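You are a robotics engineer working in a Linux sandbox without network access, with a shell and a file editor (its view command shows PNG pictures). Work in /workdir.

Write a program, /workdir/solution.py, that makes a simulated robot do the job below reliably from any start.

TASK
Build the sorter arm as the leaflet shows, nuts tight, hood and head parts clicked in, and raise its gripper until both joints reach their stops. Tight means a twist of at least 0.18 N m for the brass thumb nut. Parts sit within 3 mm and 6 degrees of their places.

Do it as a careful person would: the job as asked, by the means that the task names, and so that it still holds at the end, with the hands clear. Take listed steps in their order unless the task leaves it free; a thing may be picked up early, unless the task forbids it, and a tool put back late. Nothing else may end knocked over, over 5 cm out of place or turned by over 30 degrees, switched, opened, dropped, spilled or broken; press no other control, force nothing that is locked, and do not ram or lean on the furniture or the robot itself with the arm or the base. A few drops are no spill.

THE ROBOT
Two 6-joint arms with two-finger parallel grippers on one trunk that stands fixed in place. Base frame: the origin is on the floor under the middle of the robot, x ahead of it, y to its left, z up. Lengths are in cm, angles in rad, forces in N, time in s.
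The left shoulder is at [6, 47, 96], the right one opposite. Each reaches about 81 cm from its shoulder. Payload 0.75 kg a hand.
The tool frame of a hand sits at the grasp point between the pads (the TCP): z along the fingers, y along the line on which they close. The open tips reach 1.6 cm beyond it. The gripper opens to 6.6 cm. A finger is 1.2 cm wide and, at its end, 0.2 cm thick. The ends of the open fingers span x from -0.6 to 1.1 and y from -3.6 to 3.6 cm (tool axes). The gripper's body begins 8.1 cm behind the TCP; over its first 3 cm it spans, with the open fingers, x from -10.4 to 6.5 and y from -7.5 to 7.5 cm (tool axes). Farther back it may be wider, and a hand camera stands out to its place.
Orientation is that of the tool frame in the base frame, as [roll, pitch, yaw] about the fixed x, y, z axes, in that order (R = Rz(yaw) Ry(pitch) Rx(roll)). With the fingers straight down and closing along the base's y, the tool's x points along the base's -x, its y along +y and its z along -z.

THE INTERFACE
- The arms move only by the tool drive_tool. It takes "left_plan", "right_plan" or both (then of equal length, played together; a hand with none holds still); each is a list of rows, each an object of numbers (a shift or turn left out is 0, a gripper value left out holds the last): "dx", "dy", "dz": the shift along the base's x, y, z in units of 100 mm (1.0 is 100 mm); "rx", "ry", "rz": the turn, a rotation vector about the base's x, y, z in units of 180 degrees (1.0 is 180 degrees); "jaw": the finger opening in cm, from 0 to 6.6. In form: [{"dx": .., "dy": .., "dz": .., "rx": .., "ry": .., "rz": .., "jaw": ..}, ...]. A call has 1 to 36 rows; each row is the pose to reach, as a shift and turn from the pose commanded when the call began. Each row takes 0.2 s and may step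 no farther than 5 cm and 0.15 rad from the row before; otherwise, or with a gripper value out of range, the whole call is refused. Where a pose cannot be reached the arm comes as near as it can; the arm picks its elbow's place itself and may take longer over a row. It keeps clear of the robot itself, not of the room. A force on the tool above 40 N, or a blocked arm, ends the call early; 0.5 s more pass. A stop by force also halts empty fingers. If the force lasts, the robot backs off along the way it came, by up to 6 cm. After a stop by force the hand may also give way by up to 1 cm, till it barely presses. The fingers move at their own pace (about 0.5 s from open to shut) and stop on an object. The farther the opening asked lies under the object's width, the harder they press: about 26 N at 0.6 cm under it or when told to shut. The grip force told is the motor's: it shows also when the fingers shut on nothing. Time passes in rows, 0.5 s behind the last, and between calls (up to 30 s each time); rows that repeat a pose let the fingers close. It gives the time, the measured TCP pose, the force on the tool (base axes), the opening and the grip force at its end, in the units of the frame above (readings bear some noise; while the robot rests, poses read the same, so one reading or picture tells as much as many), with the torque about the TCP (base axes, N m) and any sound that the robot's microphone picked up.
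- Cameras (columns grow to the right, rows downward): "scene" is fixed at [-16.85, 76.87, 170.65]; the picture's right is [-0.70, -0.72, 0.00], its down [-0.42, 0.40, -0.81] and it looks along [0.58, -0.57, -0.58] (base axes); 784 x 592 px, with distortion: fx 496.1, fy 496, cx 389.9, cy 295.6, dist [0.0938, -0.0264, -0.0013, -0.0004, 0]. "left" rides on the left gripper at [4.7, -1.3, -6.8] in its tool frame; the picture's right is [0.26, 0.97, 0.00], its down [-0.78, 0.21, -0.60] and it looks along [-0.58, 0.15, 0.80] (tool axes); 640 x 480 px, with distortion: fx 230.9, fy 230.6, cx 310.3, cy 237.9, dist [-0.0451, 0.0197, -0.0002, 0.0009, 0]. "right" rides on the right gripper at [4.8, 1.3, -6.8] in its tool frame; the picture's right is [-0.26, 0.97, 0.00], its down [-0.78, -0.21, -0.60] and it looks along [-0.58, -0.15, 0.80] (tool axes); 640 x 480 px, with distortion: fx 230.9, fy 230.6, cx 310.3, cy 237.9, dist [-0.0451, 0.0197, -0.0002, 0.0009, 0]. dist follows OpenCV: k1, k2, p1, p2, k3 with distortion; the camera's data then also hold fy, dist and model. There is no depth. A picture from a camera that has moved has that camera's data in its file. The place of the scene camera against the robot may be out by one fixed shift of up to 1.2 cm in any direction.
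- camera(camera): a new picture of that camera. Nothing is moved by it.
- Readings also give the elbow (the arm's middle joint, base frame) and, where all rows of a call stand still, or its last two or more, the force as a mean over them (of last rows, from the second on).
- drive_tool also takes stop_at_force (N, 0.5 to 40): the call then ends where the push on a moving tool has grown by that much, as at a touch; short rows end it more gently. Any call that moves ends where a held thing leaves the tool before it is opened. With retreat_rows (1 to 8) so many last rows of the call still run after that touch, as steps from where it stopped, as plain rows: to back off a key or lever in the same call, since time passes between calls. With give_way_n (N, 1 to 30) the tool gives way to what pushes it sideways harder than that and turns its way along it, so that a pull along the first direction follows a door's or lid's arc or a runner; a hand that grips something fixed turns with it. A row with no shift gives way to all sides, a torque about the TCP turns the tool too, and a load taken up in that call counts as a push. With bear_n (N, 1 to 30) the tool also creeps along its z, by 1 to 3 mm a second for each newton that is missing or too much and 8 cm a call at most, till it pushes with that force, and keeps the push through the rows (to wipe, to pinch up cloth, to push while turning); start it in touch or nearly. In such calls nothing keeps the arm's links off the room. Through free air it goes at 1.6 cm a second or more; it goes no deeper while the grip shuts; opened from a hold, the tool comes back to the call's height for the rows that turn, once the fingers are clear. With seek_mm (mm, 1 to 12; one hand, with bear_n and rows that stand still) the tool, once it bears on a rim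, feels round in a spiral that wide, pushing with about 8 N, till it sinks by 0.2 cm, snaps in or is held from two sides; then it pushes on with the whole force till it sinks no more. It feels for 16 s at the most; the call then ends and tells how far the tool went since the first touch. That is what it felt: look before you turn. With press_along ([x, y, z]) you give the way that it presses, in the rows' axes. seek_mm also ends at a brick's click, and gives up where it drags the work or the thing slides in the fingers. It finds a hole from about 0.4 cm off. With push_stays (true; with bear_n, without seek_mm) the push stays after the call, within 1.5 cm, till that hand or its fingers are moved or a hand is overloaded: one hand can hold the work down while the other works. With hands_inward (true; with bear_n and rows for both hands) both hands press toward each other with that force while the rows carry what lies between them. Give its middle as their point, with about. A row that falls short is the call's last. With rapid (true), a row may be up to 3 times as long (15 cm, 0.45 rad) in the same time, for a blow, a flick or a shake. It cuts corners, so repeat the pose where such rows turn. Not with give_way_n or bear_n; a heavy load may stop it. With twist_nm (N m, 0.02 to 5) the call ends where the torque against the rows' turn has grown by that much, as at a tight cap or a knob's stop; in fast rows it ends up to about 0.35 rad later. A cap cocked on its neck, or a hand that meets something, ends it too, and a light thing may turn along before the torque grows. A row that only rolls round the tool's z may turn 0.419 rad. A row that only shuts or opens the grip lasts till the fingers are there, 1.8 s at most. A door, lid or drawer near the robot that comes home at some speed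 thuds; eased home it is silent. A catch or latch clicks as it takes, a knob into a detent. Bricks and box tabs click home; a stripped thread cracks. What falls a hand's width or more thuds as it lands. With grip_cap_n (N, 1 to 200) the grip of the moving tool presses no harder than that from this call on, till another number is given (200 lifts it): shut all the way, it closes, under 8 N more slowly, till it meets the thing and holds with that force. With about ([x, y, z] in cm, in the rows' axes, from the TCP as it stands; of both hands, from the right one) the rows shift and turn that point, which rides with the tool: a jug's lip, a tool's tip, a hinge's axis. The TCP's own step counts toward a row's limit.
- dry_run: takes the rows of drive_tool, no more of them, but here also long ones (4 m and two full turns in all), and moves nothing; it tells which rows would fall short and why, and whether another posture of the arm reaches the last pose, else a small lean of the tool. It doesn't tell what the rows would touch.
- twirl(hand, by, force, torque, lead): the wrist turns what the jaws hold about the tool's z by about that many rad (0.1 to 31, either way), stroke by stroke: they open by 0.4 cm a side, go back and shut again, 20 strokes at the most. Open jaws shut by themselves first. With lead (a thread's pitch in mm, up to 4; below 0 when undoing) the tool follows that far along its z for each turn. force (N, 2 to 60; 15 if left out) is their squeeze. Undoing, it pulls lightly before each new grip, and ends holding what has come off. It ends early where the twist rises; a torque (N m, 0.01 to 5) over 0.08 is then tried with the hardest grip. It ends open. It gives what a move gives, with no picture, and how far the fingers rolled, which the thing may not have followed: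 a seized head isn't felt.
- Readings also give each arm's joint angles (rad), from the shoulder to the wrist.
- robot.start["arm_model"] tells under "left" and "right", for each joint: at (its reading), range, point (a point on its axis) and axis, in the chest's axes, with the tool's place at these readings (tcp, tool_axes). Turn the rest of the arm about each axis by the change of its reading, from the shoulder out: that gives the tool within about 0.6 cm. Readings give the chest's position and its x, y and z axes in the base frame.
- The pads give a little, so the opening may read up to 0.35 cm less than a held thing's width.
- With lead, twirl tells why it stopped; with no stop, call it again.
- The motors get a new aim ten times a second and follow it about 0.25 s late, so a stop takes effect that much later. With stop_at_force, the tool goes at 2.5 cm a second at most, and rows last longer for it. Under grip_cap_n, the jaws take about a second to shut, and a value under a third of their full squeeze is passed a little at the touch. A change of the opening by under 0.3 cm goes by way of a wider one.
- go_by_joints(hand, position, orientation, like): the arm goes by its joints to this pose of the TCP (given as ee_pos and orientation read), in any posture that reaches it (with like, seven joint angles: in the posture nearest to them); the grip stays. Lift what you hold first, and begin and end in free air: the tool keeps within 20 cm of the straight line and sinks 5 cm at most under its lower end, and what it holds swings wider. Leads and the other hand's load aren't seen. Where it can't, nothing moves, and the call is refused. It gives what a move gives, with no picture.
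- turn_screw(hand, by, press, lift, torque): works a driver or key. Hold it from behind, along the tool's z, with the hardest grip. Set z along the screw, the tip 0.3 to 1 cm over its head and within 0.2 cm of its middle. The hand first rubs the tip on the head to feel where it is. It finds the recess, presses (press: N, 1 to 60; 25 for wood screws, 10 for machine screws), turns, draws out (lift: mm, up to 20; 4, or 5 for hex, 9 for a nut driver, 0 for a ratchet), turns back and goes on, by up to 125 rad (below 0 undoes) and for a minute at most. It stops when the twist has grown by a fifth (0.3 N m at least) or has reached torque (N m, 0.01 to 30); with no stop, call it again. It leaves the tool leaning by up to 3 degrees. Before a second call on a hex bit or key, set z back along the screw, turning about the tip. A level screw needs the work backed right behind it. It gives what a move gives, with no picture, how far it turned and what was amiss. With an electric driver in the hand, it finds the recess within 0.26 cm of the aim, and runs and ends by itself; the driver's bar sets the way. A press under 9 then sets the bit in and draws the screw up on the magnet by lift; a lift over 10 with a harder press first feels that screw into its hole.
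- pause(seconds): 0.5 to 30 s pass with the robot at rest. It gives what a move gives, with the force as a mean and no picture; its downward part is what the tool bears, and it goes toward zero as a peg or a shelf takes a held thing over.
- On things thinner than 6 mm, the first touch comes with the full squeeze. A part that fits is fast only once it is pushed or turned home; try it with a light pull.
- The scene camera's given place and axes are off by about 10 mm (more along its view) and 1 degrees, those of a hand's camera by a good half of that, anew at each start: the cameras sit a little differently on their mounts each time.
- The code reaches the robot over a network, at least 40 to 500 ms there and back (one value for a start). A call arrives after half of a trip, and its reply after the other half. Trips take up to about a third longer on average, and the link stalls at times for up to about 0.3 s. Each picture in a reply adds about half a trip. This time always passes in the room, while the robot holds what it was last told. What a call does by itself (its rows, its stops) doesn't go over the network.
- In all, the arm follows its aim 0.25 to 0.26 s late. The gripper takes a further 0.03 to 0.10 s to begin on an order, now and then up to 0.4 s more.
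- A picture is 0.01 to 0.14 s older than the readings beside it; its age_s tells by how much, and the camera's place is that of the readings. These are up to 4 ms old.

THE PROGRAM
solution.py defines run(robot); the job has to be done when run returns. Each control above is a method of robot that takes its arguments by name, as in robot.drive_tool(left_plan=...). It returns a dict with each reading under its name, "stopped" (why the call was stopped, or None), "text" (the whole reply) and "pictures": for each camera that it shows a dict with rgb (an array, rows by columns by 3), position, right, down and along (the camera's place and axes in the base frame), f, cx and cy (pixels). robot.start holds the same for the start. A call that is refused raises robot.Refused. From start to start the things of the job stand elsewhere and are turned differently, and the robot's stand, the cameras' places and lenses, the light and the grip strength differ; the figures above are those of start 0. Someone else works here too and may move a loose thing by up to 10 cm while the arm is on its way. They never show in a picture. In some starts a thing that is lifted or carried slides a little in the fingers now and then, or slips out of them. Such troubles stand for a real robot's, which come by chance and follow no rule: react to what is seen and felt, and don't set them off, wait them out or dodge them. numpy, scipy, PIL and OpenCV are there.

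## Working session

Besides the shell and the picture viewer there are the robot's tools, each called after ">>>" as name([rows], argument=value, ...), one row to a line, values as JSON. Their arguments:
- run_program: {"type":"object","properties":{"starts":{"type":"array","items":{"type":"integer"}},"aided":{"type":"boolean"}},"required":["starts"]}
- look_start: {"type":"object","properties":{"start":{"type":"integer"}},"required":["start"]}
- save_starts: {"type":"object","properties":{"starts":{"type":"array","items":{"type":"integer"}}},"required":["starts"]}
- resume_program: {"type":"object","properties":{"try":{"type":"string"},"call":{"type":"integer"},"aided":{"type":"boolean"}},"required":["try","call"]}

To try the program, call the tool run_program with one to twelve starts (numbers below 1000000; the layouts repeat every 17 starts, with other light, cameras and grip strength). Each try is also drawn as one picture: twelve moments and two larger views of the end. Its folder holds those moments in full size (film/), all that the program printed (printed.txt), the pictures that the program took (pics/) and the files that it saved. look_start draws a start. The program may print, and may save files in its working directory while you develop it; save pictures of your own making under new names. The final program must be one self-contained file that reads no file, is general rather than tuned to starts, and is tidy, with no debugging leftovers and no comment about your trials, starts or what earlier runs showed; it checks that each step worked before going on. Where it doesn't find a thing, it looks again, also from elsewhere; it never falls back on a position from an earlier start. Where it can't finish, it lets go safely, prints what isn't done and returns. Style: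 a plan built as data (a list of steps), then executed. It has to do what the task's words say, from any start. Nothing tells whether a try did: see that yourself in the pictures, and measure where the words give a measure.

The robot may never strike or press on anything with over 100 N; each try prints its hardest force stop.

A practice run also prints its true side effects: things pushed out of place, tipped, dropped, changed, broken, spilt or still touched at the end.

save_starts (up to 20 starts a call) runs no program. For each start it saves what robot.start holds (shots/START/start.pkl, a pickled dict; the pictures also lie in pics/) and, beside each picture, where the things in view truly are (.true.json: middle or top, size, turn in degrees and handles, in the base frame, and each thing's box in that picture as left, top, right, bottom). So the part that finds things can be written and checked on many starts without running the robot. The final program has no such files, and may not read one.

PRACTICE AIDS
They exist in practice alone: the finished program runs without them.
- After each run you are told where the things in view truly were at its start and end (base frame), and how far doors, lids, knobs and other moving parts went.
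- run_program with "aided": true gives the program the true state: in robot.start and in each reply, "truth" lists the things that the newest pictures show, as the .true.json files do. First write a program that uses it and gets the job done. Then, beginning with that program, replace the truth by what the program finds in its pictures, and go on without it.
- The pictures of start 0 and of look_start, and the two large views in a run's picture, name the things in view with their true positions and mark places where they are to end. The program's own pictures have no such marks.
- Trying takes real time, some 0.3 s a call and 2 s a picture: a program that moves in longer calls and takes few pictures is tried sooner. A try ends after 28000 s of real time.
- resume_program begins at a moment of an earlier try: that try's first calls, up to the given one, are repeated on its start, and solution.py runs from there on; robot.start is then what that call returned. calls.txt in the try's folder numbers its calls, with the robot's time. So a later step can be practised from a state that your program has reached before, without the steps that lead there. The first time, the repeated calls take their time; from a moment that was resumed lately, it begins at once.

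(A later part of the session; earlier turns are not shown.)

```bash
cd /workdir; cat src/f_*.py
```

```text
# ---------------------------------------------------------------- what is on the desk

@dataclass(eq=False)
class Thing:
    solid: Solid
    frame: np.ndarray
    kind: Kind = None
    seated: bool = False


def clearance(solid, frame, things, within=2.5):
    return min([within] + [gap_between(solid, inv(thing.frame) @ frame, thing.solid, within) for thing in things])


class View:
    """A hand camera's picture, with the arm's readings at that moment."""

    def __init__(self, arm, data, tint):
        self.arm, self.angles, self.gap = arm, arm.angles, round(arm.gap, 2)
        self.picture = Picture(data, tint)

    @property
    def eye(self):
        return self.arm.tool_at(self.angles) @ self.arm.mount

    def blockers(self, things=()):
        into = inv(self.eye)
        return [(fingers(self.gap), inv(self.arm.mount))] + [(thing.solid, into @ thing.frame) for thing in things]

    def onto(self, pixels, height):
        """Where the pixels' rays meet a level plane."""
        eye = self.eye
        rays = self.picture.rays(pixels) @ eye[:3, :3].T
        return eye[:3, 3] + rays * ((height - eye[2, 3]) / np.minimum(rays[:, 2:], -1e-3))


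def fit_mount(view):
    """The camera's place on the hand, from the outline of the fingers."""
    mount = view.arm.mount
    fits = [Fit(view.picture, fingers(view.gap), inv(shifted(mount, (x, 0, z))), inv(mount), [0.6] * 3 + [0.005] * 3,
                search=36, reaches=(12, 10, 8, 5, 3)) for x in (-0.4, 0.4) for z in (-0.7, 0, 0.7)]
    return max(fits, key=lambda fit: fit.score)


def base_guesses(view, count=8):
    """Places on the desk at which the base's orange pieces would best cover the picture's orange."""
    orange = cv2.GaussianBlur(view.picture.looks(ORANGE), (0, 0), 5)
    orange = np.minimum(orange, 0.3) - 0.5 * np.minimum(cv2.GaussianBlur(orange, (0, 0), 18), 0.3)
    marks = np.array([middle for middle, material in zip(BASE.middles, BASE.materials) if material == ORANGE])
    marks = np.r_[marks, rectangle((PAD_X - 2, PAD_X + 2), (FRONT_Y - 1, FRONT_Y + 1), 1.9)]
    places = np.array([(x, y, DESK + FEET) for x in np.arange(25, 66, 1.2) for y in np.arange(-25, 32, 1.2)])
    into, found = inv(view.eye), []
    for yaw in np.arange(0, 360, 6) * DEG:
        points = apply(into, (places[:, None] + marks @ rot_z(yaw).T).reshape(-1, 3))
        pixels = view.picture.pixels(ideal_of(points)).reshape(len(places), -1, 2)
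        scores = (sample(orange, pixels) * view.picture.shows(points).reshape(len(places), -1)).sum(1)
        found += [(scores[k], pose(places[k], rot_z(yaw))) for k in np.argsort(-scores)[:12]]
    guesses = []
    for _, frame in sorted(found, key=lambda item: -item[0]):
        if all(norm(difference(frame, other) * (1, 1, 1, 0, 0, 12)) > 2.4 for other in guesses):
            guesses.append(frame)
            if len(guesses) == count:
                break
    return guesses


def blobs(view, colour, blockers):
    """Middle (px) and area (px) of each patch of that colour which the known things don't explain."""
    look = cv2.GaussianBlur(view.picture.looks(colour), (0, 0), 1.0)
    mask = cv2.morphologyEx((look > 0.5).astype(np.uint8), cv2.MORPH_OPEN, np.ones((3, 3), np.uint8))
    rows, columns = np.nonzero(mask[::2, ::2])
    if len(rows):
        known = np.zeros(mask[::2, ::2].shape, np.uint8)
        known[rows, columns] = cast_all(blockers, view.picture.rays(2 * np.c_[columns, rows]))[2] >= 0
        mask[cv2.dilate(cv2.resize(known, mask.shape[::-1], interpolation=cv2.INTER_NEAREST), np.ones((7, 7), np.uint8)) > 0] = 0
    mask = cv2.morphologyEx(mask, cv2.MORPH_CLOSE, np.ones((5, 5), np.uint8))
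    _, _, stats, middles = cv2.connectedComponentsWithStats(mask)
    return [(middle, stat[4]) for middle, stat in zip(middles[1:], stats[1:]) if stat[4] >= 20]


def fit_loose(view, kind, frame, blockers, spread, search=0, reaches=(4, 3, 2), start=np.zeros(6)):
    """Fits a part that lies about; spread is along and about the desk's axes. Gives the fit and the part's pose."""
    eye = view.eye
    hinge = inv(eye) @ pose(apply(frame, kind.core))
    distance = norm(hinge[:3, 3])
    fit = Fit(view.picture, kind.solid, inv(eye) @ frame, hinge, spread, blockers, search, reaches, min(3.0, max(1.5, 45 / distance)), start)
    return fit, eye @ fit.frame


def turn_fits(view, kind, pixel, floor, blockers, keep=3):
    """The best fits of a part that stands upright on the floor behind that pixel, turned in any way."""
    eye, trials = view.eye, []
    place = view.onto(pixel, floor + kind.core[2])[0]
    distance = norm(place - eye[:3, 3])
    search = int(min(24, 300 / distance))
    for yaw in np.arange(0, 360 / kind.folds, 15) * DEG:
        frame = pose(place, rot_z(yaw)) @ pose(-kind.core)
        outline = Outline(view.picture, kind.solid, inv(eye) @ frame, blockers, 110 / distance)
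        if np.count_nonzero(outline.telling) > 8:
            trials.append((outline.best_shift(view.picture, inv(eye) @ frame, search)[1], frame))
    trials.sort(key=lambda trial: -trial[0])
    return [fit_loose(view, kind, frame, blockers, [2, 2, 0.4, 0.04, 0.04, 0.3], search, (4, 3, 3, 2)) for _, frame in trials[:keep]]


class Bench:
    """The robot's arms and all that is known about the things in front of them."""

    def __init__(self, robot):
        self.robot = robot
        self.arms = [Arm(robot, 'left'), Arm(robot, 'right')]
        self.calibration = Calibration(self.arms)
        self.tints = {}
        self.base = Thing(BASE, self.calibration.base())
        self.parts, self.views = [], []

    @property
    def desk(self):
        return self.calibration.base()[2, 3] - FEET

    def look(self, arm):
        data = self.robot.camera(camera=arm.side)['pictures'][arm.side]
        view = View(arm, data, self.tints.get(arm.side))
        self.tints[arm.side] = view.picture.tint
        if arm.held:
            arm.held.frame = arm.tool @ arm.in_hand
        mark('look')  # dev
        return view

    def move_base(self, frame):
        for part in self.parts:
            if part.seated:
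                part.frame = frame @ inv(self.base.frame) @ part.frame
        self.base.frame = frame

    def accept_base(self, view, fit):
        sighted = self.calibration.update(view.arm, view.angles, fit)
        self.move_base(view.eye @ sighted)

    def search_base(self, view):
        """Looks for the base anywhere in the picture."""
        fits = []
        for frame in base_guesses(view):
            guess = inv(view.eye) @ frame
            fits.append(Fit(view.picture, BASE, guess, guess, [2, 2, 2, 0.08, 0.08, 0.1], view.blockers(),
                            search=10, reaches=(10, 8, 6, 5, 4, 3, 2)))
        fit = max(fits, key=lambda each: each.found)
        if fit.score < 0.4 or fit.found < 50:
            return None
        self.calibration.restart_base(view.eye @ fit.frame)
        self.accept_base(view, fit)
        return fit

    def fit_base(self, view):
        """Fits the base near its known place; it looks wider only if much of it should show and doesn't."""
        guess, hinge = inv(view.eye) @ self.calibration.base(), inv(view.arm.mount)
        blockers = view.blockers([part for part in self.parts if part.seated or part is view.arm.held])
        spread = np.array([1, 1, 1, 0.05, 0.05, 0.05])
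        fit = Fit(view.picture, BASE, guess, hinge, 0.25 * spread, blockers)
        for search, reaches in ((21, (10, 8, 6, 4, 3, 2)), (39, (12, 10, 8, 6, 4, 3, 2))):
            if fit.score < 0.6 and fit.count > 80:
                wider = Fit(view.picture, BASE, guess, hinge, 0.8 * spread, blockers, search, reaches)
                fit = wider if wider.score > 0.45 and wider.found > 1.15 * fit.found else fit
        keep('base', view, fit)  # dev
        return fit if fit.score > 0.33 and fit.found > 12 else None

    def sight_base(self, view):
        """Refines the calibration by a picture taken in free air."""
        fit = self.fit_base(view)
        if fit:
            self.accept_base(view, fit)
        return fit

    def near(self, view, place, radius, things):
        """The things that may hide something at that place."""
        eye = view.eye[:3, 3]
        line = np.linspace(eye, place, 12)
        return [thing for thing in things if thing.solid.distance(apply(inv(thing.frame), line), radius + 2).min() < radius + 2]

    def spots(self, views, colour, known):
        """Patches of a colour within the working area, grouped by place: lists of (area, view, pixel)."""
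        groups = []
        for view in views:
            for pixel, area in blobs(view, colour, view.blockers(known)):
                place = view.onto(pixel, self.desk + 1.8)[0]
                ahead, aside = np.abs(place - self.base.frame[:3, 3])[:2]
                size = area * (norm(place - view.eye[:3, 3]) / view.picture.focal) ** 2
                if ahead < 21 and aside < 70 and 0.8 < size < 70:
                    group = next((group for middle, group in groups if norm(middle - place) < 2.0), None)
                    if group is None:
                        groups.append((place, group := []))
                    group.append((area, view, pixel))
        return [(place, sorted(group, key=lambda spot: -spot[0])) for place, group in groups]

    def weigh(self, views, kind, frame, known):
        """How well a part at that pose agrees with all the views, and the pose refined by them."""
        merits, weights, steps = [0.3], [25.0], [np.zeros(6)]
        for view in views:
            core = apply(frame, kind.core)
            if view.picture.shows(apply(inv(view.eye), core[None]))[0] and norm(core - view.eye[:3, 3]) < 48:
                blockers = view.blockers(self.near(view, core, kind.radius, known))
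                fit, found = fit_loose(view, kind, frame, blockers, [0.3, 0.3, 0.3, 0.04, 0.04, 0.05], 4, (3, 2))
                merits.append(fit.merit)
                weights.append(fit.count)
                steps.append(difference(found, frame))
        step = np.average(steps, axis=0, weights=np.array(weights) * np.array(merits) ** 3)
        return np.average(merits, weights=weights), nudged(frame, step)

    def candidates(self, views, kinds, known):
        """Each way to read a patch in the views as one of these kinds of part: (merit, part), the best first."""
        found = []
        for colour in {kind.colour for kind in kinds}:
            for place, group in self.spots(views, colour, known):
                for kind in (kind for kind in kinds if kind.colour == colour):
                    fits = [each for _, view, pixel in group[:2] for each in turn_fits(
                        view, kind, pixel, self.desk + 0.4, view.blockers(self.near(view, place, kind.radius, known)))]
                    tried = []
                    for fit, frame in sorted(fits, key=lambda each: -each[0].merit)[:4]:
                        if fit.merit > 0.35 and all(norm(difference(frame, other) * (1, 1, 1, 3, 3, 3)) > 0.7 for other in tried):
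                            tried.append(frame)
                            merit, frame = self.weigh(views, kind, frame, known)
                            found.append((merit, Thing(kind.solid, frame, kind)))
        return sorted(found, key=lambda each: -each[0])

    def take_stock(self, views):
        """Adds the parts that the views show and that aren't known yet."""
        def wanted(kind):
            return sum(part.kind is kind for part in self.parts) < kind.number
        kinds = [kind for kind in KINDS.values() if wanted(kind)]
        for merit, part in self.candidates(views, kinds, [self.base] + self.parts):
            if merit > 0.4 and wanted(part.kind) and clearance(part.solid, part.frame, self.parts) > -0.15:
                self.parts.append(part)
```

```bash
cd /workdir; cat src/g_*.py
```

```text
# ---------------------------------------------------------------- choosing grasps and ways

BACKDROP = Solid([slab(PLAIN, [(18, 0), (40, 0), (40, 28), (35, 28)], 1, (-24, 24))])
HOVER, PICK_HOVER, FREE, RELAY_COST = 1.5, 4.0, 2.0, 3.0
RESTS = [(PAD_X, FRONT_Y), (11.76, FRONT_Y), (TURRET_X, ARM_Y - 5.25)] + [(x, y) for x in (2, 5, 8, 16) for y in (5.2, 6.6)]


@dataclass(frozen=True, eq=False)
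class Grasp:
    """The tool's pose in the part's frame."""
    tool: np.ndarray
    width: float
    lean: int
    cost: float

    @property
    def wide(self):
        return min(self.width + 1.3, WIDE_OPEN)

    @property
    def loose(self):
        return min(self.width + 0.6, WIDE_OPEN)


@functools.lru_cache(maxsize=None)
def grasps_of(kind):
    """Each grip with the hand leaning about its closing line. A lean with the camera on top gives the better view."""
    grasps = []
    for grip in kind.grips:
        leans = [lean for lean in (0, 3, 6, 10, 15, 20, 25, 30, 35, 40, 45) if lean <= grip.lean]
        for yaw, flip, spot, lean in itertools.product(grip.yaws, (-90, 90), grip.spots, leans + [-a for a in leans[1:]]):
            axes = rot_z((yaw + flip) * DEG) @ DOWN @ rot_y(lean * DEG)
            tip = spot + 0.3 * axes[:, 2] * (1, 1, 0) + UP * abs(axes[2, 0]) * (0.6 if lean > 0 else 1.0)
            cost = grip.cost + 0.1 * grip.spots.index(spot) + abs(lean) / (60 if lean > 0 else 30) + (lean / 45) ** 2
            grasps.append(Grasp(pose(tip - TIP * axes[:, 2], axes), grip.width, lean, cost))
    return sorted(grasps, key=lambda grasp: grasp.cost)


class Room:
    """The obstacles, apart from one part that is being handled."""

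    def __init__(self, bench, but=None):
        self.desk = bench.desk
        self.things = [bench.base, Thing(BACKDROP, pose(bench.base.frame[:3, 3]))] + [part for part in bench.parts if part is not but]

    def finger_room(self, tool, gap):
        return clearance(padded_fingers(gap), tool, self.things)

    def body_room(self, arm, angles):
        tool, joints = arm.tool_at(angles), arm.chain.links(angles)[1]
        forearm = np.linspace(joints[2], joints[3], 16)
        return min(clearance(HAND_BODY, tool, self.things), apply(tool, HAND_BODY.corners)[:, 2].min() - self.desk - 2,
                   *(thing.solid.distance(apply(inv(thing.frame), forearm), 7).min() - 4 for thing in self.things))

    def cost(self, arm, tool, gap, rise, finger_margin):
        """How awkward it is to come down on that pose from rise above it (infinite: it can't be done)."""
        tools = [raised(tool, height) for height in (0, rise / 2, rise)]
        postures = [arm.angles_for(each) for each in tools]
        if any(angles is None for angles in postures):
            return math.inf
        body = finger = math.inf
        for each, angles in zip(tools, postures):
            body = min(body, self.body_room(arm, angles))
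            finger = min(finger, self.finger_room(each, gap)) if body > 0.4 else 0
            if body < 0.4 or finger < finger_margin:
                return math.inf
        limits = np.minimum(postures[0] - JOINT_LOW, JOINT_HIGH - postures[0])[[3, 4, 5]].min()
        return float(2 * ramp(body, 1.6, 0.4) + ramp(finger, finger_margin + 0.3, finger_margin)
                     + ramp(arm.chain.stretch(tool), 57.5, 60.2) + 2 * ramp(limits, 0.25, 0))

    def spare(self, arm, angles):
        """The clearance of the hand and of what it holds."""
        tool = arm.tool_at(angles)
        spare = min(self.body_room(arm, angles) + 0.5, self.finger_room(tool, round(arm.gap, 1)), apply(tool, (0, 0, TIP))[2] - self.desk - 1)
        if arm.held:
            frame = tool @ arm.in_hand
            lowest = apply(frame, arm.held.solid.corners)[:, 2].min()
            spare = min(spare, clearance(arm.held.solid, frame, self.things), lowest - self.desk - 1)
        return spare

    def way_out(self, arm, start):
        """Joint angles along the straight line on which the hand gets clear soonest."""
        tool, first, ways = arm.tool_at(start), self.spare(arm, start), []
        for slope, heading in [(0, 0), *itertools.product((0.3, 0.9), np.arange(0, 360, 45) * DEG)]:
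            path, spares = [start], [first]
            while len(path) < 8 and spares[-1] < FREE:
                angles = arm.angles_for(shifted(tool, 1.2 * len(path) * unit(rot_z(heading) @ (slope, 0, 1))))
                if angles is None:
                    break
                path.append(angles)
                spares.append(min(self.spare(arm, angles), FREE))
            ways.append((sum(FREE - spare for spare in spares) + (9 - len(path)) * (FREE - spares[-1])
                         + 10 * (first - min(spares)) + slope, path))
            if not slope and spares[-1] >= FREE and len(path) < 4:
                break
        return min(ways, key=lambda way: way[0])[1]

    def way_is_free(self, arm, path, margin):
        ends = [(arm.tool_at(end)[:3, 3], self.spare(arm, end)) for end in (path[0], path[-1])]
        for first, second in zip(path, path[1:]):
            step = difference(arm.tool_at(second), arm.tool_at(first))
            count = int((norm(step[:3]) + 15 * np.abs(second - first).max()) / 2.5) + 1
            for angles in np.linspace(first, second, count + 1)[1:]:
                place = arm.tool_at(angles)[:3, 3]
                if self.spare(arm, angles) < min(margin, *(spare - 0.2 + 0.1 * norm(place - end) for end, spare in ends)):
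                    return False
        return True

    def way(self, arm, goal):
        """Joint angles that lead to the goal: out into free air, across (higher up if need be) and in."""
        leave, enter = self.way_out(arm, arm.aim), self.way_out(arm, goal)
        ends = leave[-1], enter[-1]
        for margin in (FREE, 1.2, 0.6):
            for height, back in ((0, 0), (8, 0), (14, 0), (8, 8), (19, 0), (14, 8), (24, 0), (24, 8), (30, 4), (30, 12)):
                vias = [aloft(arm, arm.tool_at(end), self.desk + height, back) for end in ends]
                if all(via is not None for via in vias) and self.way_is_free(arm, [ends[0], *vias, ends[1]], margin):
                    return [*leave, *vias, *enter[::-1]]
        raise Trouble(f'no free way for the {arm.side} arm')


def aloft(arm, tool, height, back=0.0):
    """Joint angles for the tool at that height or higher, drawn toward the shoulder by back or as far as its reach asks."""
    tool = raised(tool, max(0.0, height - tool[2, 3]))
    inward = unit((arm.chain.shoulder - tool[:3, 3]) * (1, 1, 0))
    for distance in np.arange(back, 40, 0.5):
        angles = arm.angles_for(shifted(tool, distance * inward))
        if angles is not None:
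            return angles
    return None


def turns_of(kind, frame):
    """The poses in which the part is the same as in this one."""
    return [frame @ pose(axes=rot_z(2 * math.pi * k / kind.folds)) for k in range(kind.folds)]


def canted(kind, grasp, angle):
    """The part tipped across the closing line, as little raised as keeps its lowest edge on the seat."""
    frame = pose(axes=rot(np.cross(grasp.tool[:3, 1], UP) * angle * DEG))
    return raised(frame, -apply(frame, kind.solid.corners)[:, 2].min()) if angle else frame


@dataclass(frozen=True)
class Landing:
    """A way to put a part into its seat; cant is the part's pose relative to the seat as it is let go."""
    cost: float
    arm: Arm
    grasp: Grasp
    cant: np.ndarray


def landings(bench, room, seat, arms, grasps):
    """The ways to put a part into its seat, the best first; tipped ones only where the hand has no room otherwise."""
    frame, found = bench.base.frame @ seat.frame, []
    for angles in ((0,), (4, -4), (7, -7), (10, -10)):
        for arm, grasp, angle in itertools.product(arms, grasps, angles):
            cant = canted(KINDS[seat.kind], grasp, angle)
            cost = room.cost(arm, frame @ cant @ grasp.tool, grasp.loose, seat.entry + HOVER, 0.05)
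            if cost < math.inf:
                found.append(Landing(grasp.cost + cost + 0.3 * abs(angle), arm, grasp, cant))
        if any(landing.cost < 3.2 for landing in found):
            break
    return sorted(found, key=lambda landing: landing.cost)


def pick_cost(room, arm, kind, frame, grasp):
    """The cost of picking a part up with that grasp, and the part's pose to go by."""
    options = []
    for turn in turns_of(kind, frame):
        tool = turn @ grasp.tool
        angles = arm.angles_for(tool)
        if angles is not None:
            options.append((0.15 * abs(angles[5]) + 0.5 * ramp(arm.chain.stretch(tool), 50, 60), turn))
    best = math.inf, None
    for cost, turn in sorted(options, key=lambda option: option[0]):
        if cost < best[0]:
            best = min(best, (cost + room.cost(arm, turn @ grasp.tool, grasp.wide, PICK_HOVER, 0.15), turn), key=lambda option: option[0])
    return best


@dataclass(frozen=True)
class Leg:
    """One pick: the arm, the grasp, the part's pose to go by, and where to set it down if it is to be gripped anew."""
    cost: float
    arm: Arm
    grasp: Grasp
    frame: np.ndarray
    rest: np.ndarray = None


NO_LEG = Leg(math.inf, None, None, None)


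def direct_leg(room, kind, frame, options, limit=math.inf):
    best = NO_LEG
    for landing in options:
        if landing.cost < min(best.cost, limit):
            cost, turn = pick_cost(room, landing.arm, kind, frame, landing.grasp)
            best = min(best, Leg(landing.cost + cost, landing.arm, landing.grasp, turn), key=lambda leg: leg.cost)
    return best


def resting_poses(bench, room, kind):
    """Poses in which a part stands safely on something flat on the base."""
    bottom = kind.solid.corners[kind.solid.corners[:, 2] < kind.solid.low[2] + 0.2]
    feet = np.r_[rectangle(*np.clip(0.9 * np.array([bottom.min(0), bottom.max(0)]).T[:2], -1.3, 1.3), 12), [(0, 0, 12)]]
    for (x, y), yaw in itertools.product(RESTS, np.arange(0, 360 / kind.folds, 30) * DEG):
        frame = bench.base.frame @ pose((x, y, 0), rot_z(yaw))
        things = [(thing.solid, inv(frame) @ thing.frame) for thing in room.things]
        heights = np.array([12 - cast_all([(solid, shifted(at, -foot)) for solid, at in things], -UP[None])[0][0] for foot in feet])
        if np.isfinite(heights).all() and np.ptp(heights) < 0.05:
            frame = raised(frame, heights.min() - kind.solid.low[2])
            if clearance(kind.solid, raised(frame, 0.35), room.things) > 0.3:
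                yield frame


def relay_leg(bench, room, part, options):
    """The best pick from which the part can be set down on the base, to go on to its seat from there."""
    picks = []
    for grasp, arm in itertools.product(grasps_of(part.kind), bench.arms):
        cost, turn = pick_cost(room, arm, part.kind, part.frame, grasp) if grasp.lean % 10 == 0 else (math.inf, None)
        if cost < math.inf:
            picks.append(Leg(grasp.cost + cost, arm, grasp, turn))
    picks.sort(key=lambda pick: pick.cost)
    best = NO_LEG
    for rest in resting_poses(bench, room, part.kind) if picks else ():
        onward = direct_leg(room, part.kind, rest, options, best.cost - picks[0].cost - 0.3).cost
        for pick in picks:
            if onward + pick.cost < best.cost - 0.3:
                cost, turn = pick_cost(room, pick.arm, part.kind, rest, pick.grasp)
                best = min(best, Leg(onward + pick.cost + cost, pick.arm, pick.grasp, pick.frame, turn), key=lambda leg: leg.cost)
    return best


def plan_leg(bench, part, seat):
    room = Room(bench, part)
    options = landings(bench, room, seat, bench.arms, grasps_of(part.kind))
    if not options:
        raise Trouble('no hand reaches its place')
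    leg = direct_leg(room, part.kind, part.frame, options)
    if leg.cost > options[0].cost + RELAY_COST:
        relay = relay_leg(bench, room, part, options)
        leg = relay if relay.cost + RELAY_COST / 2 < leg.cost else leg
    if leg is NO_LEG:
        raise Trouble('no hand can take it')
    return leg
```

```bash
cd /workdir; cat src/h_*.py; cat dev/m2.py dev/aid.py dev/log.py
```

```text
# ---------------------------------------------------------------- skills

SURVEY = ((-11, 26, 0, 12), (-1, 44, -90, 0), (-11, 47, 0, 12), (-1, 24, 90, 0))
PINCH = pose((0, 0, 1.0))


def stance(arm, place, heading, lean):
    """A pose to look from, as near to that place as the arm reaches."""
    tool = pose(place, rot_z(heading * DEG) @ rot_y(-lean * DEG) @ DOWN)
    for _ in range(60):
        if arm.angles_for(tool) is not None and arm.chain.stretch(tool) < 59:
            return tool
        tool = shifted(tool, unit((arm.chain.shoulder - tool[:3, 3]) * (1, 1, 0)))
    raise Trouble(f'the {arm.side} arm has no pose to look from')


def squared(grasp, in_hand):
    """The part's pose in the hand once the fingers have centred it and turned it square."""
    frame = pose(axes=rot(np.cross(in_hand[:3, :3] @ grasp.tool[:3, 1], (0, 1, 0)))) @ in_hand
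    return shifted(frame, (0, -apply(frame, grasp.tool[:3, 3])[1], 0))


def levelled(kind, frame):
    return pose(apply(frame, kind.core), rot(np.cross(frame[:3, 2], UP) / np.sinc(tilt_of(frame) / math.pi)) @ frame[:3, :3]) @ pose(-kind.core)


def nearest_turn(kind, frame, like):
    return min(turns_of(kind, frame), key=lambda turn: norm(difference(turn, like)[3:]))


class Worker(Bench):
    def park(self, arm):
        home = stance(arm, (26, 40 * arm.sign, 106), 0, 0)
        if norm(difference(arm.tool, home)[:3]) > 6:
            self.move(arm, home)

    def move(self, arm, tool, jaw=None):
        angles = arm.angles_for(tool)
        if angles is None:
            raise Trouble(f'the {arm.side} arm does not reach')
        stopped = arm.follow(Room(self, arm.held).way(arm, angles), jaw=jaw)
        if stopped:
            raise Trouble(stopped)

    def travel(self, arm, tool, jaw=None):
        self.park(self.arms[arm is self.arms[0]])
        self.move(arm, tool, jaw)

    def find_base(self):
        known = False
        for arm in self.arms:
            arm.follow([arm.angles_for(stance(arm, (26, 20 * arm.sign + 3, 105), 0, 15))], jaw=WIDE_OPEN)
        for arm in self.arms:
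            view = self.look(arm)
            arm.mount = inv(fit_mount(view).frame)
            known = bool((known and self.sight_base(view)) or self.search_base(view)) or known
            self.views.append(view)
        if not known:
            raise Trouble('the base is not to be seen')

    def survey(self):
        for arm in self.arms:
            for ahead, aside, heading, lean in SURVEY:
                x, y = self.base.frame[:2, 3]
                arm.follow([arm.angles_for(stance(arm, (x + ahead, y + aside * arm.sign, 100), heading * arm.sign, lean))])
                self.views.append(self.look(arm))
                self.sight_base(self.views[-1])
        self.take_stock(self.views)
        note('stock', len(self.parts), *[p.kind.name for p in self.parts if check_truth(self, p) > 1.5])  # dev

    def sight_part(self, view, part, slack):
        """Fits a part within about slack (cm) of where it is thought to be. It stands level unless the picture says otherwise."""
        kind = part.kind
        others = [thing for thing in [self.base] + self.parts if thing is not part]
        blockers = view.blockers(self.near(view, apply(part.frame, kind.core), kind.radius, others))
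        turn = 0.03 + 0.08 * slack
        starts = [np.array([0, 0, z, 0, 0, yaw]) * (0, 0, min(slack, 0.5), 0, 0, turn) for z, yaw in ((0, 0), (1, 0), (-1, 0), (0, 1), (0, -1))]

        def best(frame, tipping):
            spread = [slack, slack, 0.15 + 0.3 * slack, tipping, tipping, turn]
            fits = [fit_loose(view, kind, frame, blockers, spread, 0, (4, 3, 2))]
            fits += [fit_loose(view, kind, frame, blockers, spread, int(10 + 24 * slack), (8, 6, 4, 3, 2), start) for start in starts]
            return max(fits, key=lambda each: each[0].evidence)

        fit, frame = best(levelled(kind, part.frame), 0.012)
        for guess in (frame, part.frame):
            tipped, tipped_frame = best(guess, turn)
            if tilt_of(tipped_frame) > 2.5 * DEG and tipped.evidence > fit.evidence + 0.1 * fit.count:
                fit, frame = tipped, tipped_frame
        keep('part', view, fit)  # dev
        if fit.merit < 0.25:
            return None
        part.frame = frame
        return fit

    def sight_held(self, view, search=0):
        """Fits the part in the fingers."""
        arm = view.arm
        into = inv(arm.mount)
        fits = [Fit(view.picture, arm.held.solid, into @ arm.in_hand, into @ PINCH, [0.3, 0.05, 0.3, 0.03, 0.1, 0.03],
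                    view.blockers(), reach, (8, 6, 4, 3, 2)) for reach in {0, search}]
        fit = max(fits, key=lambda each: each.found)
        keep('held', view, fit)  # dev
        if fit.merit > 0.3:
            arm.in_hand = arm.mount @ fit.frame
            arm.held.frame = arm.tool @ arm.in_hand
        return fit

    def pick(self, part, leg):
        arm, grasp = leg.arm, leg.grasp
        part.frame = leg.frame
        self.travel(arm, raised(part.frame @ grasp.tool, PICK_HOVER), grasp.wide)
        if not self.sight_part(self.look(arm), part, 1.2):
            raise Trouble('it is not where it was')
        arm.glide(raised(part.frame @ grasp.tool, PICK_HOVER - 1.5), raised(part.frame @ grasp.tool, 1.8))
        if not self.sight_part(self.look(arm), part, 0.4):
            raise Trouble('it is not where it was')
        for _ in range(3):
            goal = part.frame @ grasp.tool
            arm.settle(raised(goal, 1.5), 0.12, 2)
            arm.glide(goal, free=False)
            if not self.sight_part(self.look(arm), part, 0.25):
                raise Trouble('it is not where it was')
            error = difference(inv(part.frame @ grasp.tool) @ arm.tool, np.eye(4))
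            note(' at', error)  # dev
            if (np.abs(error) < (0.2, 0.3, 0.2, 0.06, 0.06, 0.08)).all():
                break
        arm.grip(0.0)
        note(' gap', arm.gap - grasp.width)  # dev
        if not -0.45 < arm.gap - grasp.width < 0.2:
            arm.grip(grasp.wide)
            raise Trouble('the fingers did not close on it')
        arm.held, arm.in_hand = part, squared(grasp, inv(arm.tool) @ part.frame)
        arm.glide(raised(arm.tool, PICK_HOVER))
        fit = self.sight_held(self.look(arm), 12)
        note(' held', fit.merit, fit.step, arm.gap - grasp.width)  # dev

    def sight_work(self, arm, target, touching=False):
        """Looks at the base and the held part; gives the part's step from its target in the base's frame."""
        view = self.look(arm)
        base = self.fit_base(view) if touching else self.sight_base(view)
        held = self.sight_held(view)
        frame = view.eye @ base.frame if touching and base else self.base.frame
        error = difference(inv(frame) @ arm.held.frame, target)
        note('  touch' if touching else '  see', base and base.score, held.merit, error, true_error(self, arm.held, target), f'F{arm.force[2]:.0f}')  # dev
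        return error

    def tool_for(self, arm, target, height=0.0):
        return raised(self.base.frame @ target @ inv(arm.in_hand), height)

    def align(self, arm, target, height):
        for _ in range(3):
            arm.settle(self.tool_for(arm, target, height))
            before = self.tool_for(arm, target)
            self.sight_work(arm, target)
            if norm(difference(self.tool_for(arm, target), before) * (1, 1, 0.5, 6, 6, 6)) < 0.12:
                break

    def lower(self, arm, target, entry):
        """Brings the held part down to its target, through the guide that begins entry above it."""
        self.travel(arm, self.tool_for(arm, target, entry + HOVER))
        self.sight_work(arm, target)
        for attempt in range(8):
            self.align(arm, target, entry + 0.6)
            arm.touch_down(self.tool_for(arm, target, entry - 0.4), entry + 0.6)
            error = self.sight_work(arm, target, touching=True)
            if error[2] < 0.25:
                return
        raise Trouble('it does not go into its place')

    def let_go(self, arm, grasp):
        arm.grip(grasp.loose)
        arm.held = None
        clear = raised(arm.tool, 3.0)
        if arm.glide(clear):
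            arm.glide(clear)

    def put(self, seat):
        kind = KINDS[seat.kind]
        part = next(part for part in self.parts if part.kind is kind and not part.seated)
        for _ in range(3):
            leg = plan_leg(self, part, seat)
            note(seat.kind, leg.arm.side, describe(leg.grasp), leg.cost, 'relay' * (leg.rest is not None))  # dev
            self.pick(part, leg)
            arm = leg.arm
            if leg.rest is None:
                break
            self.lower(arm, inv(self.base.frame) @ leg.rest, 0.5)
            self.let_go(arm, leg.grasp)
        mark('held')  # dev
        landing = landings(self, Room(self, part), seat, [arm], [leg.grasp])[0]
        self.lower(arm, seat.frame @ landing.cant, seat.entry)
        mark('in')  # dev
        self.let_go(arm, leg.grasp)
        view = self.look(arm)
        self.sight_base(view)
        part.frame = self.base.frame @ seat.frame
        fit = self.sight_part(view, part, 0.3)
        note(' done', fit and fit.merit, difference(inv(self.base.frame) @ part.frame, seat.frame), true_error(self, part, seat.frame))  # dev
        part.frame, part.seated = self.base.frame @ seat.frame, True


def fetch(b, seat):
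    kind = KINDS[seat.kind]
    part = next(part for part in b.parts if part.kind is kind and not part.seated)
    for _ in range(3):
        leg = plan_leg(b, part, seat)
        note(seat.kind, leg.arm.side, describe(leg.grasp), leg.cost, 'relay' * (leg.rest is not None))
        b.pick(part, leg)
        arm = leg.arm
        if leg.rest is None:
            break
        b.lower(arm, inv(b.base.frame) @ leg.rest, 0.5)
        b.let_go(arm, leg.grasp)
    b.extra = (leg.grasp.tool, leg.grasp.width)
    mark('held')
    return part, arm, leg.grasp

def aligned(b, arm, target, entry):
    b.travel(arm, b.tool_for(arm, target, entry + HOVER))
    b.sight_work(arm, target)
    b.align(arm, target, entry + 0.6)
    mark('aligned')

def check(b, arm, part, seat):
    view = b.look(arm); b.sight_base(view)
    fit = b.sight_part(view, part, 0.3)
    note(' done', fit and fit.merit, difference(inv(b.base.frame) @ part.frame, seat.frame), true_error(b, part, seat.frame))

def force(arm): return np.array(arm.reply[arm.side + '_wrist_force'])

def nut(b, seat):
    part, arm, grasp = fetch(b, seat)
    aligned(b, arm, seat.frame, seat.entry)
    arm.touch_down(b.tool_for(arm, seat.frame, seat.entry - 0.3), 1.0)
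    b.sight_work(arm, seat.frame, True); mark('on')
    for _ in range(4):
        r = b.robot.twirl(hand=arm.side, by=12.5, force=15, torque=0.25, lead=1.0)
        arm.take(r); arm.resume(); arm.held = None
        note('twirled', arm.gap, arm.angles, difference(arm.tool, b.base.frame @ seat.frame @ grasp.tool))
        check(b, arm, part, seat)
        if r['stopped']: break
    b.let_go(arm, grasp)
    part.frame, part.seated = b.base.frame @ seat.frame, True

def click(b, seat):
    part, arm, grasp = fetch(b, seat)
    target = seat.frame @ landings(b, Room(b, part), seat, [arm], [grasp])[0].cant
    aligned(b, arm, target, seat.entry)
    for depth in [seat.entry - 0.8] * (seat.entry > 1) + [-0.2, -0.8, -1.5, -2.3]:
        arm.glide(b.tool_for(arm, target, depth), free=False, pace=0.5)
        b.sight_work(arm, target, True)
    arm.glide(b.tool_for(arm, target, -0.2), free=False, pace=0.5)
    b.let_go(arm, grasp)
    check(b, arm, part, seat)
    part.frame, part.seated = b.base.frame @ seat.frame, True

def run(robot):
    b = begin(Worker, robot)
    P = functools.partial
    steps = [b.find_base, b.survey] + [P(b.put, s) for s in (TURRET_POCKET, BATTERY_BAY, *CRADLES, *STRAP_POSTS)] + [P(nut, b, s) for s in STUDS] + [P(b.put, BOARD_PINS)] + [P(click, b, s) for s in [HOOD_PAD] + HEAD_POCKETS]
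    try:
        while _S['step'] < len(steps):
            steps[_S['step']]()
            _S['step'] += 1
            mark('step')
    except Trouble as e:
        note('TROUBLE', e); print(_S['step'], e)


_S = {'robot': None, 'bench': None, 'keep': None, 'step': 0}
_NAMES={'large servo':'large servo','servo strap':'strap','turret servo':'turret servo','servo board':'servo board','battery pack':'battery','brass thumb nut':'thumb nut','board hood':'hood','wrist servo':'wrist servo','wrist camera':'wrist camera','claw gripper':'claw'}
_CENTRE={'large servo':(0,.35,1.25),'strap':(0,0,.3),'thumb nut':(0,0,.7),'turret servo':(0,0,3),'wrist servo':(0,0,1.6),'servo board':(0,0,.8),'battery':(0,0,1),'hood':(0,0,1.5),'wrist camera':(.3,0,2.2),'claw':(2.3,0,1.1)}
def _fmt(a):
    if isinstance(a, np.ndarray):
        if a.shape == (6,): return '[' + ' '.join(f'{v*10:.1f}' for v in a[:3]) + '|' + ' '.join(f'{v/DEG:.1f}' for v in a[3:]) + ']'
        return '[' + ' '.join(f'{v:.2f}' for v in a.ravel()) + ']'
    if isinstance(a, (float, np.floating)): return f'{a:.2f}'
    return str(a)
def note(*a):
    r = _S['robot']
    with open('notes.txt', 'a') as f: f.write(f'{r.n if r else 0} ' + ' '.join(_fmt(x) for x in a) + '\n')
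def keep(tag, view, fit):
    r = _S['robot']
    if r is None or not hasattr(fit, 'agree') or len(fit.agree) != len(fit.outline.points): return
    with open('fits.pkl', 'ab') as f:
        _pk.dump(dict(n=r.n, tag=tag, side=view.arm.side, frame=fit.frame, merit=fit.merit, score=fit.score, points=apply(fit.frame, fit.outline.points).astype('f4'), agree=fit.agree.astype('f4'), telling=fit.outline.telling.astype('i1')), f)
def describe(g):
    x = g.tool[:3, 0]; return f'{math.degrees(math.atan2(x[1], x[0])):.0f}/{math.degrees(math.asin(x[2])):.0f}'
def _truth(name, near):
    r = _S['robot']
    T = [t for t in r.truth if _NAMES.get(t['name']) == name]
    return min(T, key=lambda t: norm(np.array(t['centre']) - near)) if T else None
def check_truth(b, p):
    c = apply(p.frame, _CENTRE[p.kind.name]); T = [t for t in _S['robot'].seen if _NAMES.get(t['name']) == p.kind.name]
    if not T: return 0
    t = min(T, key=lambda t: norm(np.array(t['centre']) - c)); per = 360 / p.kind.folds
    return norm(np.array(t['centre']) - c) + abs((math.degrees(yaw_of(p.frame)) - t['yaw'] + per / 2) % per - per / 2) / 20
def true_error(b, p, target):
    r = _S['robot']; B = [t for t in r.seen if t['name'] == 'sorter arm base']
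    t = _truth(p.kind.name, apply(p.frame, _CENTRE[p.kind.name]))
    if not B or t is None: return ''
    base = pose([*B[-1]['centre'][:2], 75.6], rot_z(B[-1]['yaw'] * DEG))
    e = apply(inv(base), t['centre']) - apply(target, _CENTRE[p.kind.name]); per = 360 / p.kind.folds
    return 'T[' + ' '.join(f'{v*10:.1f}' for v in e) + f"|t{t.get('tilt', 0):.0f} {(t['yaw'] - math.degrees(yaw_of(base @ target)) + per / 2) % per - per / 2:.1f}]"
_ARM = 'errors in_hand mount aim sense order command reading angles gap force'.split()
def mark(tag):
    b, r = _S['bench'], _S['robot']
    if b is None: return
    d = dict(step=_S['step'], tag=tag, arms=[{**{k: getattr(a, k) for k in _ARM}, 'held': b.parts.index(a.held) if a.held else None} for a in b.arms],
             state=b.calibration.state, cov=b.calibration.covariance, tints=b.tints, base=b.base.frame, seen=r.seen[-40:] if tag == 'look' else r.seen, truth=r.truth, extra=getattr(b, 'extra', None),
             parts=[{**{k: v for k, v in vars(p).items() if k not in ('solid', 'kind')}, 'kind': p.kind.name} for p in b.parts])
    _os.makedirs('ck', exist_ok=True); _pk.dump(d, open(f'ck/{r.n}.pkl' if tag != 'look' else f'ck/{r.n}.look', 'wb'))
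    if tag != 'look': note('MARK', _S['step'], tag)
def restore(cls, robot, d):
    start = robot.start
    robot.start = {**start, 'pictures': {s: dict(right=(1, 0, 0), down=(0, 1, 0), along=(0, 0, 1), position=(0, 0, 0)) for s in ('left', 'right')}}
    for s in ('left', 'right'):
        for k, v in (('ee_pos', (30, 0, 100)), ('orientation', (3.1, 0, 3.1)), ('joint angles', [0] * 7), ('finger_gap', 0), ('gripper_force', 0)): robot.start.setdefault(f'{s}_{k}', v)
    b = cls(robot)
    b.parts = []
    for p in d['parts']:
        t = Thing(KINDS[p['kind']].solid, p['frame'], KINDS[p['kind']]); vars(t).update({k: v for k, v in p.items() if k != 'kind'}); b.parts.append(t)
    for a, s in zip(b.arms, d['arms']):
        vars(a).update(s); a.held = None if s['held'] is None else b.parts[s['held']]
    b.calibration.state, b.calibration.covariance, b.tints, b.base.frame = d['state'], d['cov'], d['tints'], d['base']
    robot.seen = d['seen']; robot.truth = d.get('truth', []); b.extra = d.get('extra'); _S['step'] = d['step']
    return b
def begin(cls, robot):
    robot = _S['robot'] = Logged(robot)
    if _RESUME:
        import base64
        d = _pk.loads(base64.b64decode(_RESUME)); b = restore(cls, robot, d); robot.n = _RESUME_AT
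    else: b = cls(robot)
    _S['bench'] = b
    return b


import pickle as _pk, time as _time, os as _os
class Logged:
    """dev wrapper: records every call"""
    def __init__(s,robot):
        s._r=robot; s.start=robot.start; s.Refused=robot.Refused; s.n=0; s.tag=''; s.truth=[]; s.seen=[]
        s.f=open('log.pkl','wb'); s._put('start',{},robot.start,0)
    def _put(s,name,kw,r,dt):
        d={k:v for k,v in r.items() if k!='pictures'}
        if r.get('truth'):
            s.truth=r['truth']
            for t in r['truth']:
                s.seen=[u for u in s.seen if not (u['name']==t['name'] and (t['name']=='sorter arm base' or norm(np.subtract(u['centre'],t['centre']))<1))][-150:]+[t]
        if r.get('pictures'):
            d['pictures']={c:{k:v for k,v in p.items() if k!='rgb'} for c,p in r['pictures'].items()}
        _pk.dump(dict(n=s.n,name=name,kw=kw,r=d,dt=dt,tag=s.tag),s.f); s.f.flush()
        if name!='camera' and name!='start':
            extra=r.get('stopped') or ''
            for key in r:
                if not key.startswith(('left','right','chest')) and key not in ('stopped','text','t','truth','pictures'): extra+=f' {key}={r[key]}'
            for line in r.get('text','').split('\n'):
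                if line and not line.startswith(('left','right','chest','t:','stopped')) and line.split(':')[0] not in r: extra+=' // '+line
            if extra: note('   !',extra)
    def __getattr__(s,name):
        fn=getattr(s._r,name)
        def call(**kw):
            t=_time.time(); s.n+=1
            r=fn(**kw); s._put(name,kw,r,_time.time()-t); s.reply=r; return r
        return call
```

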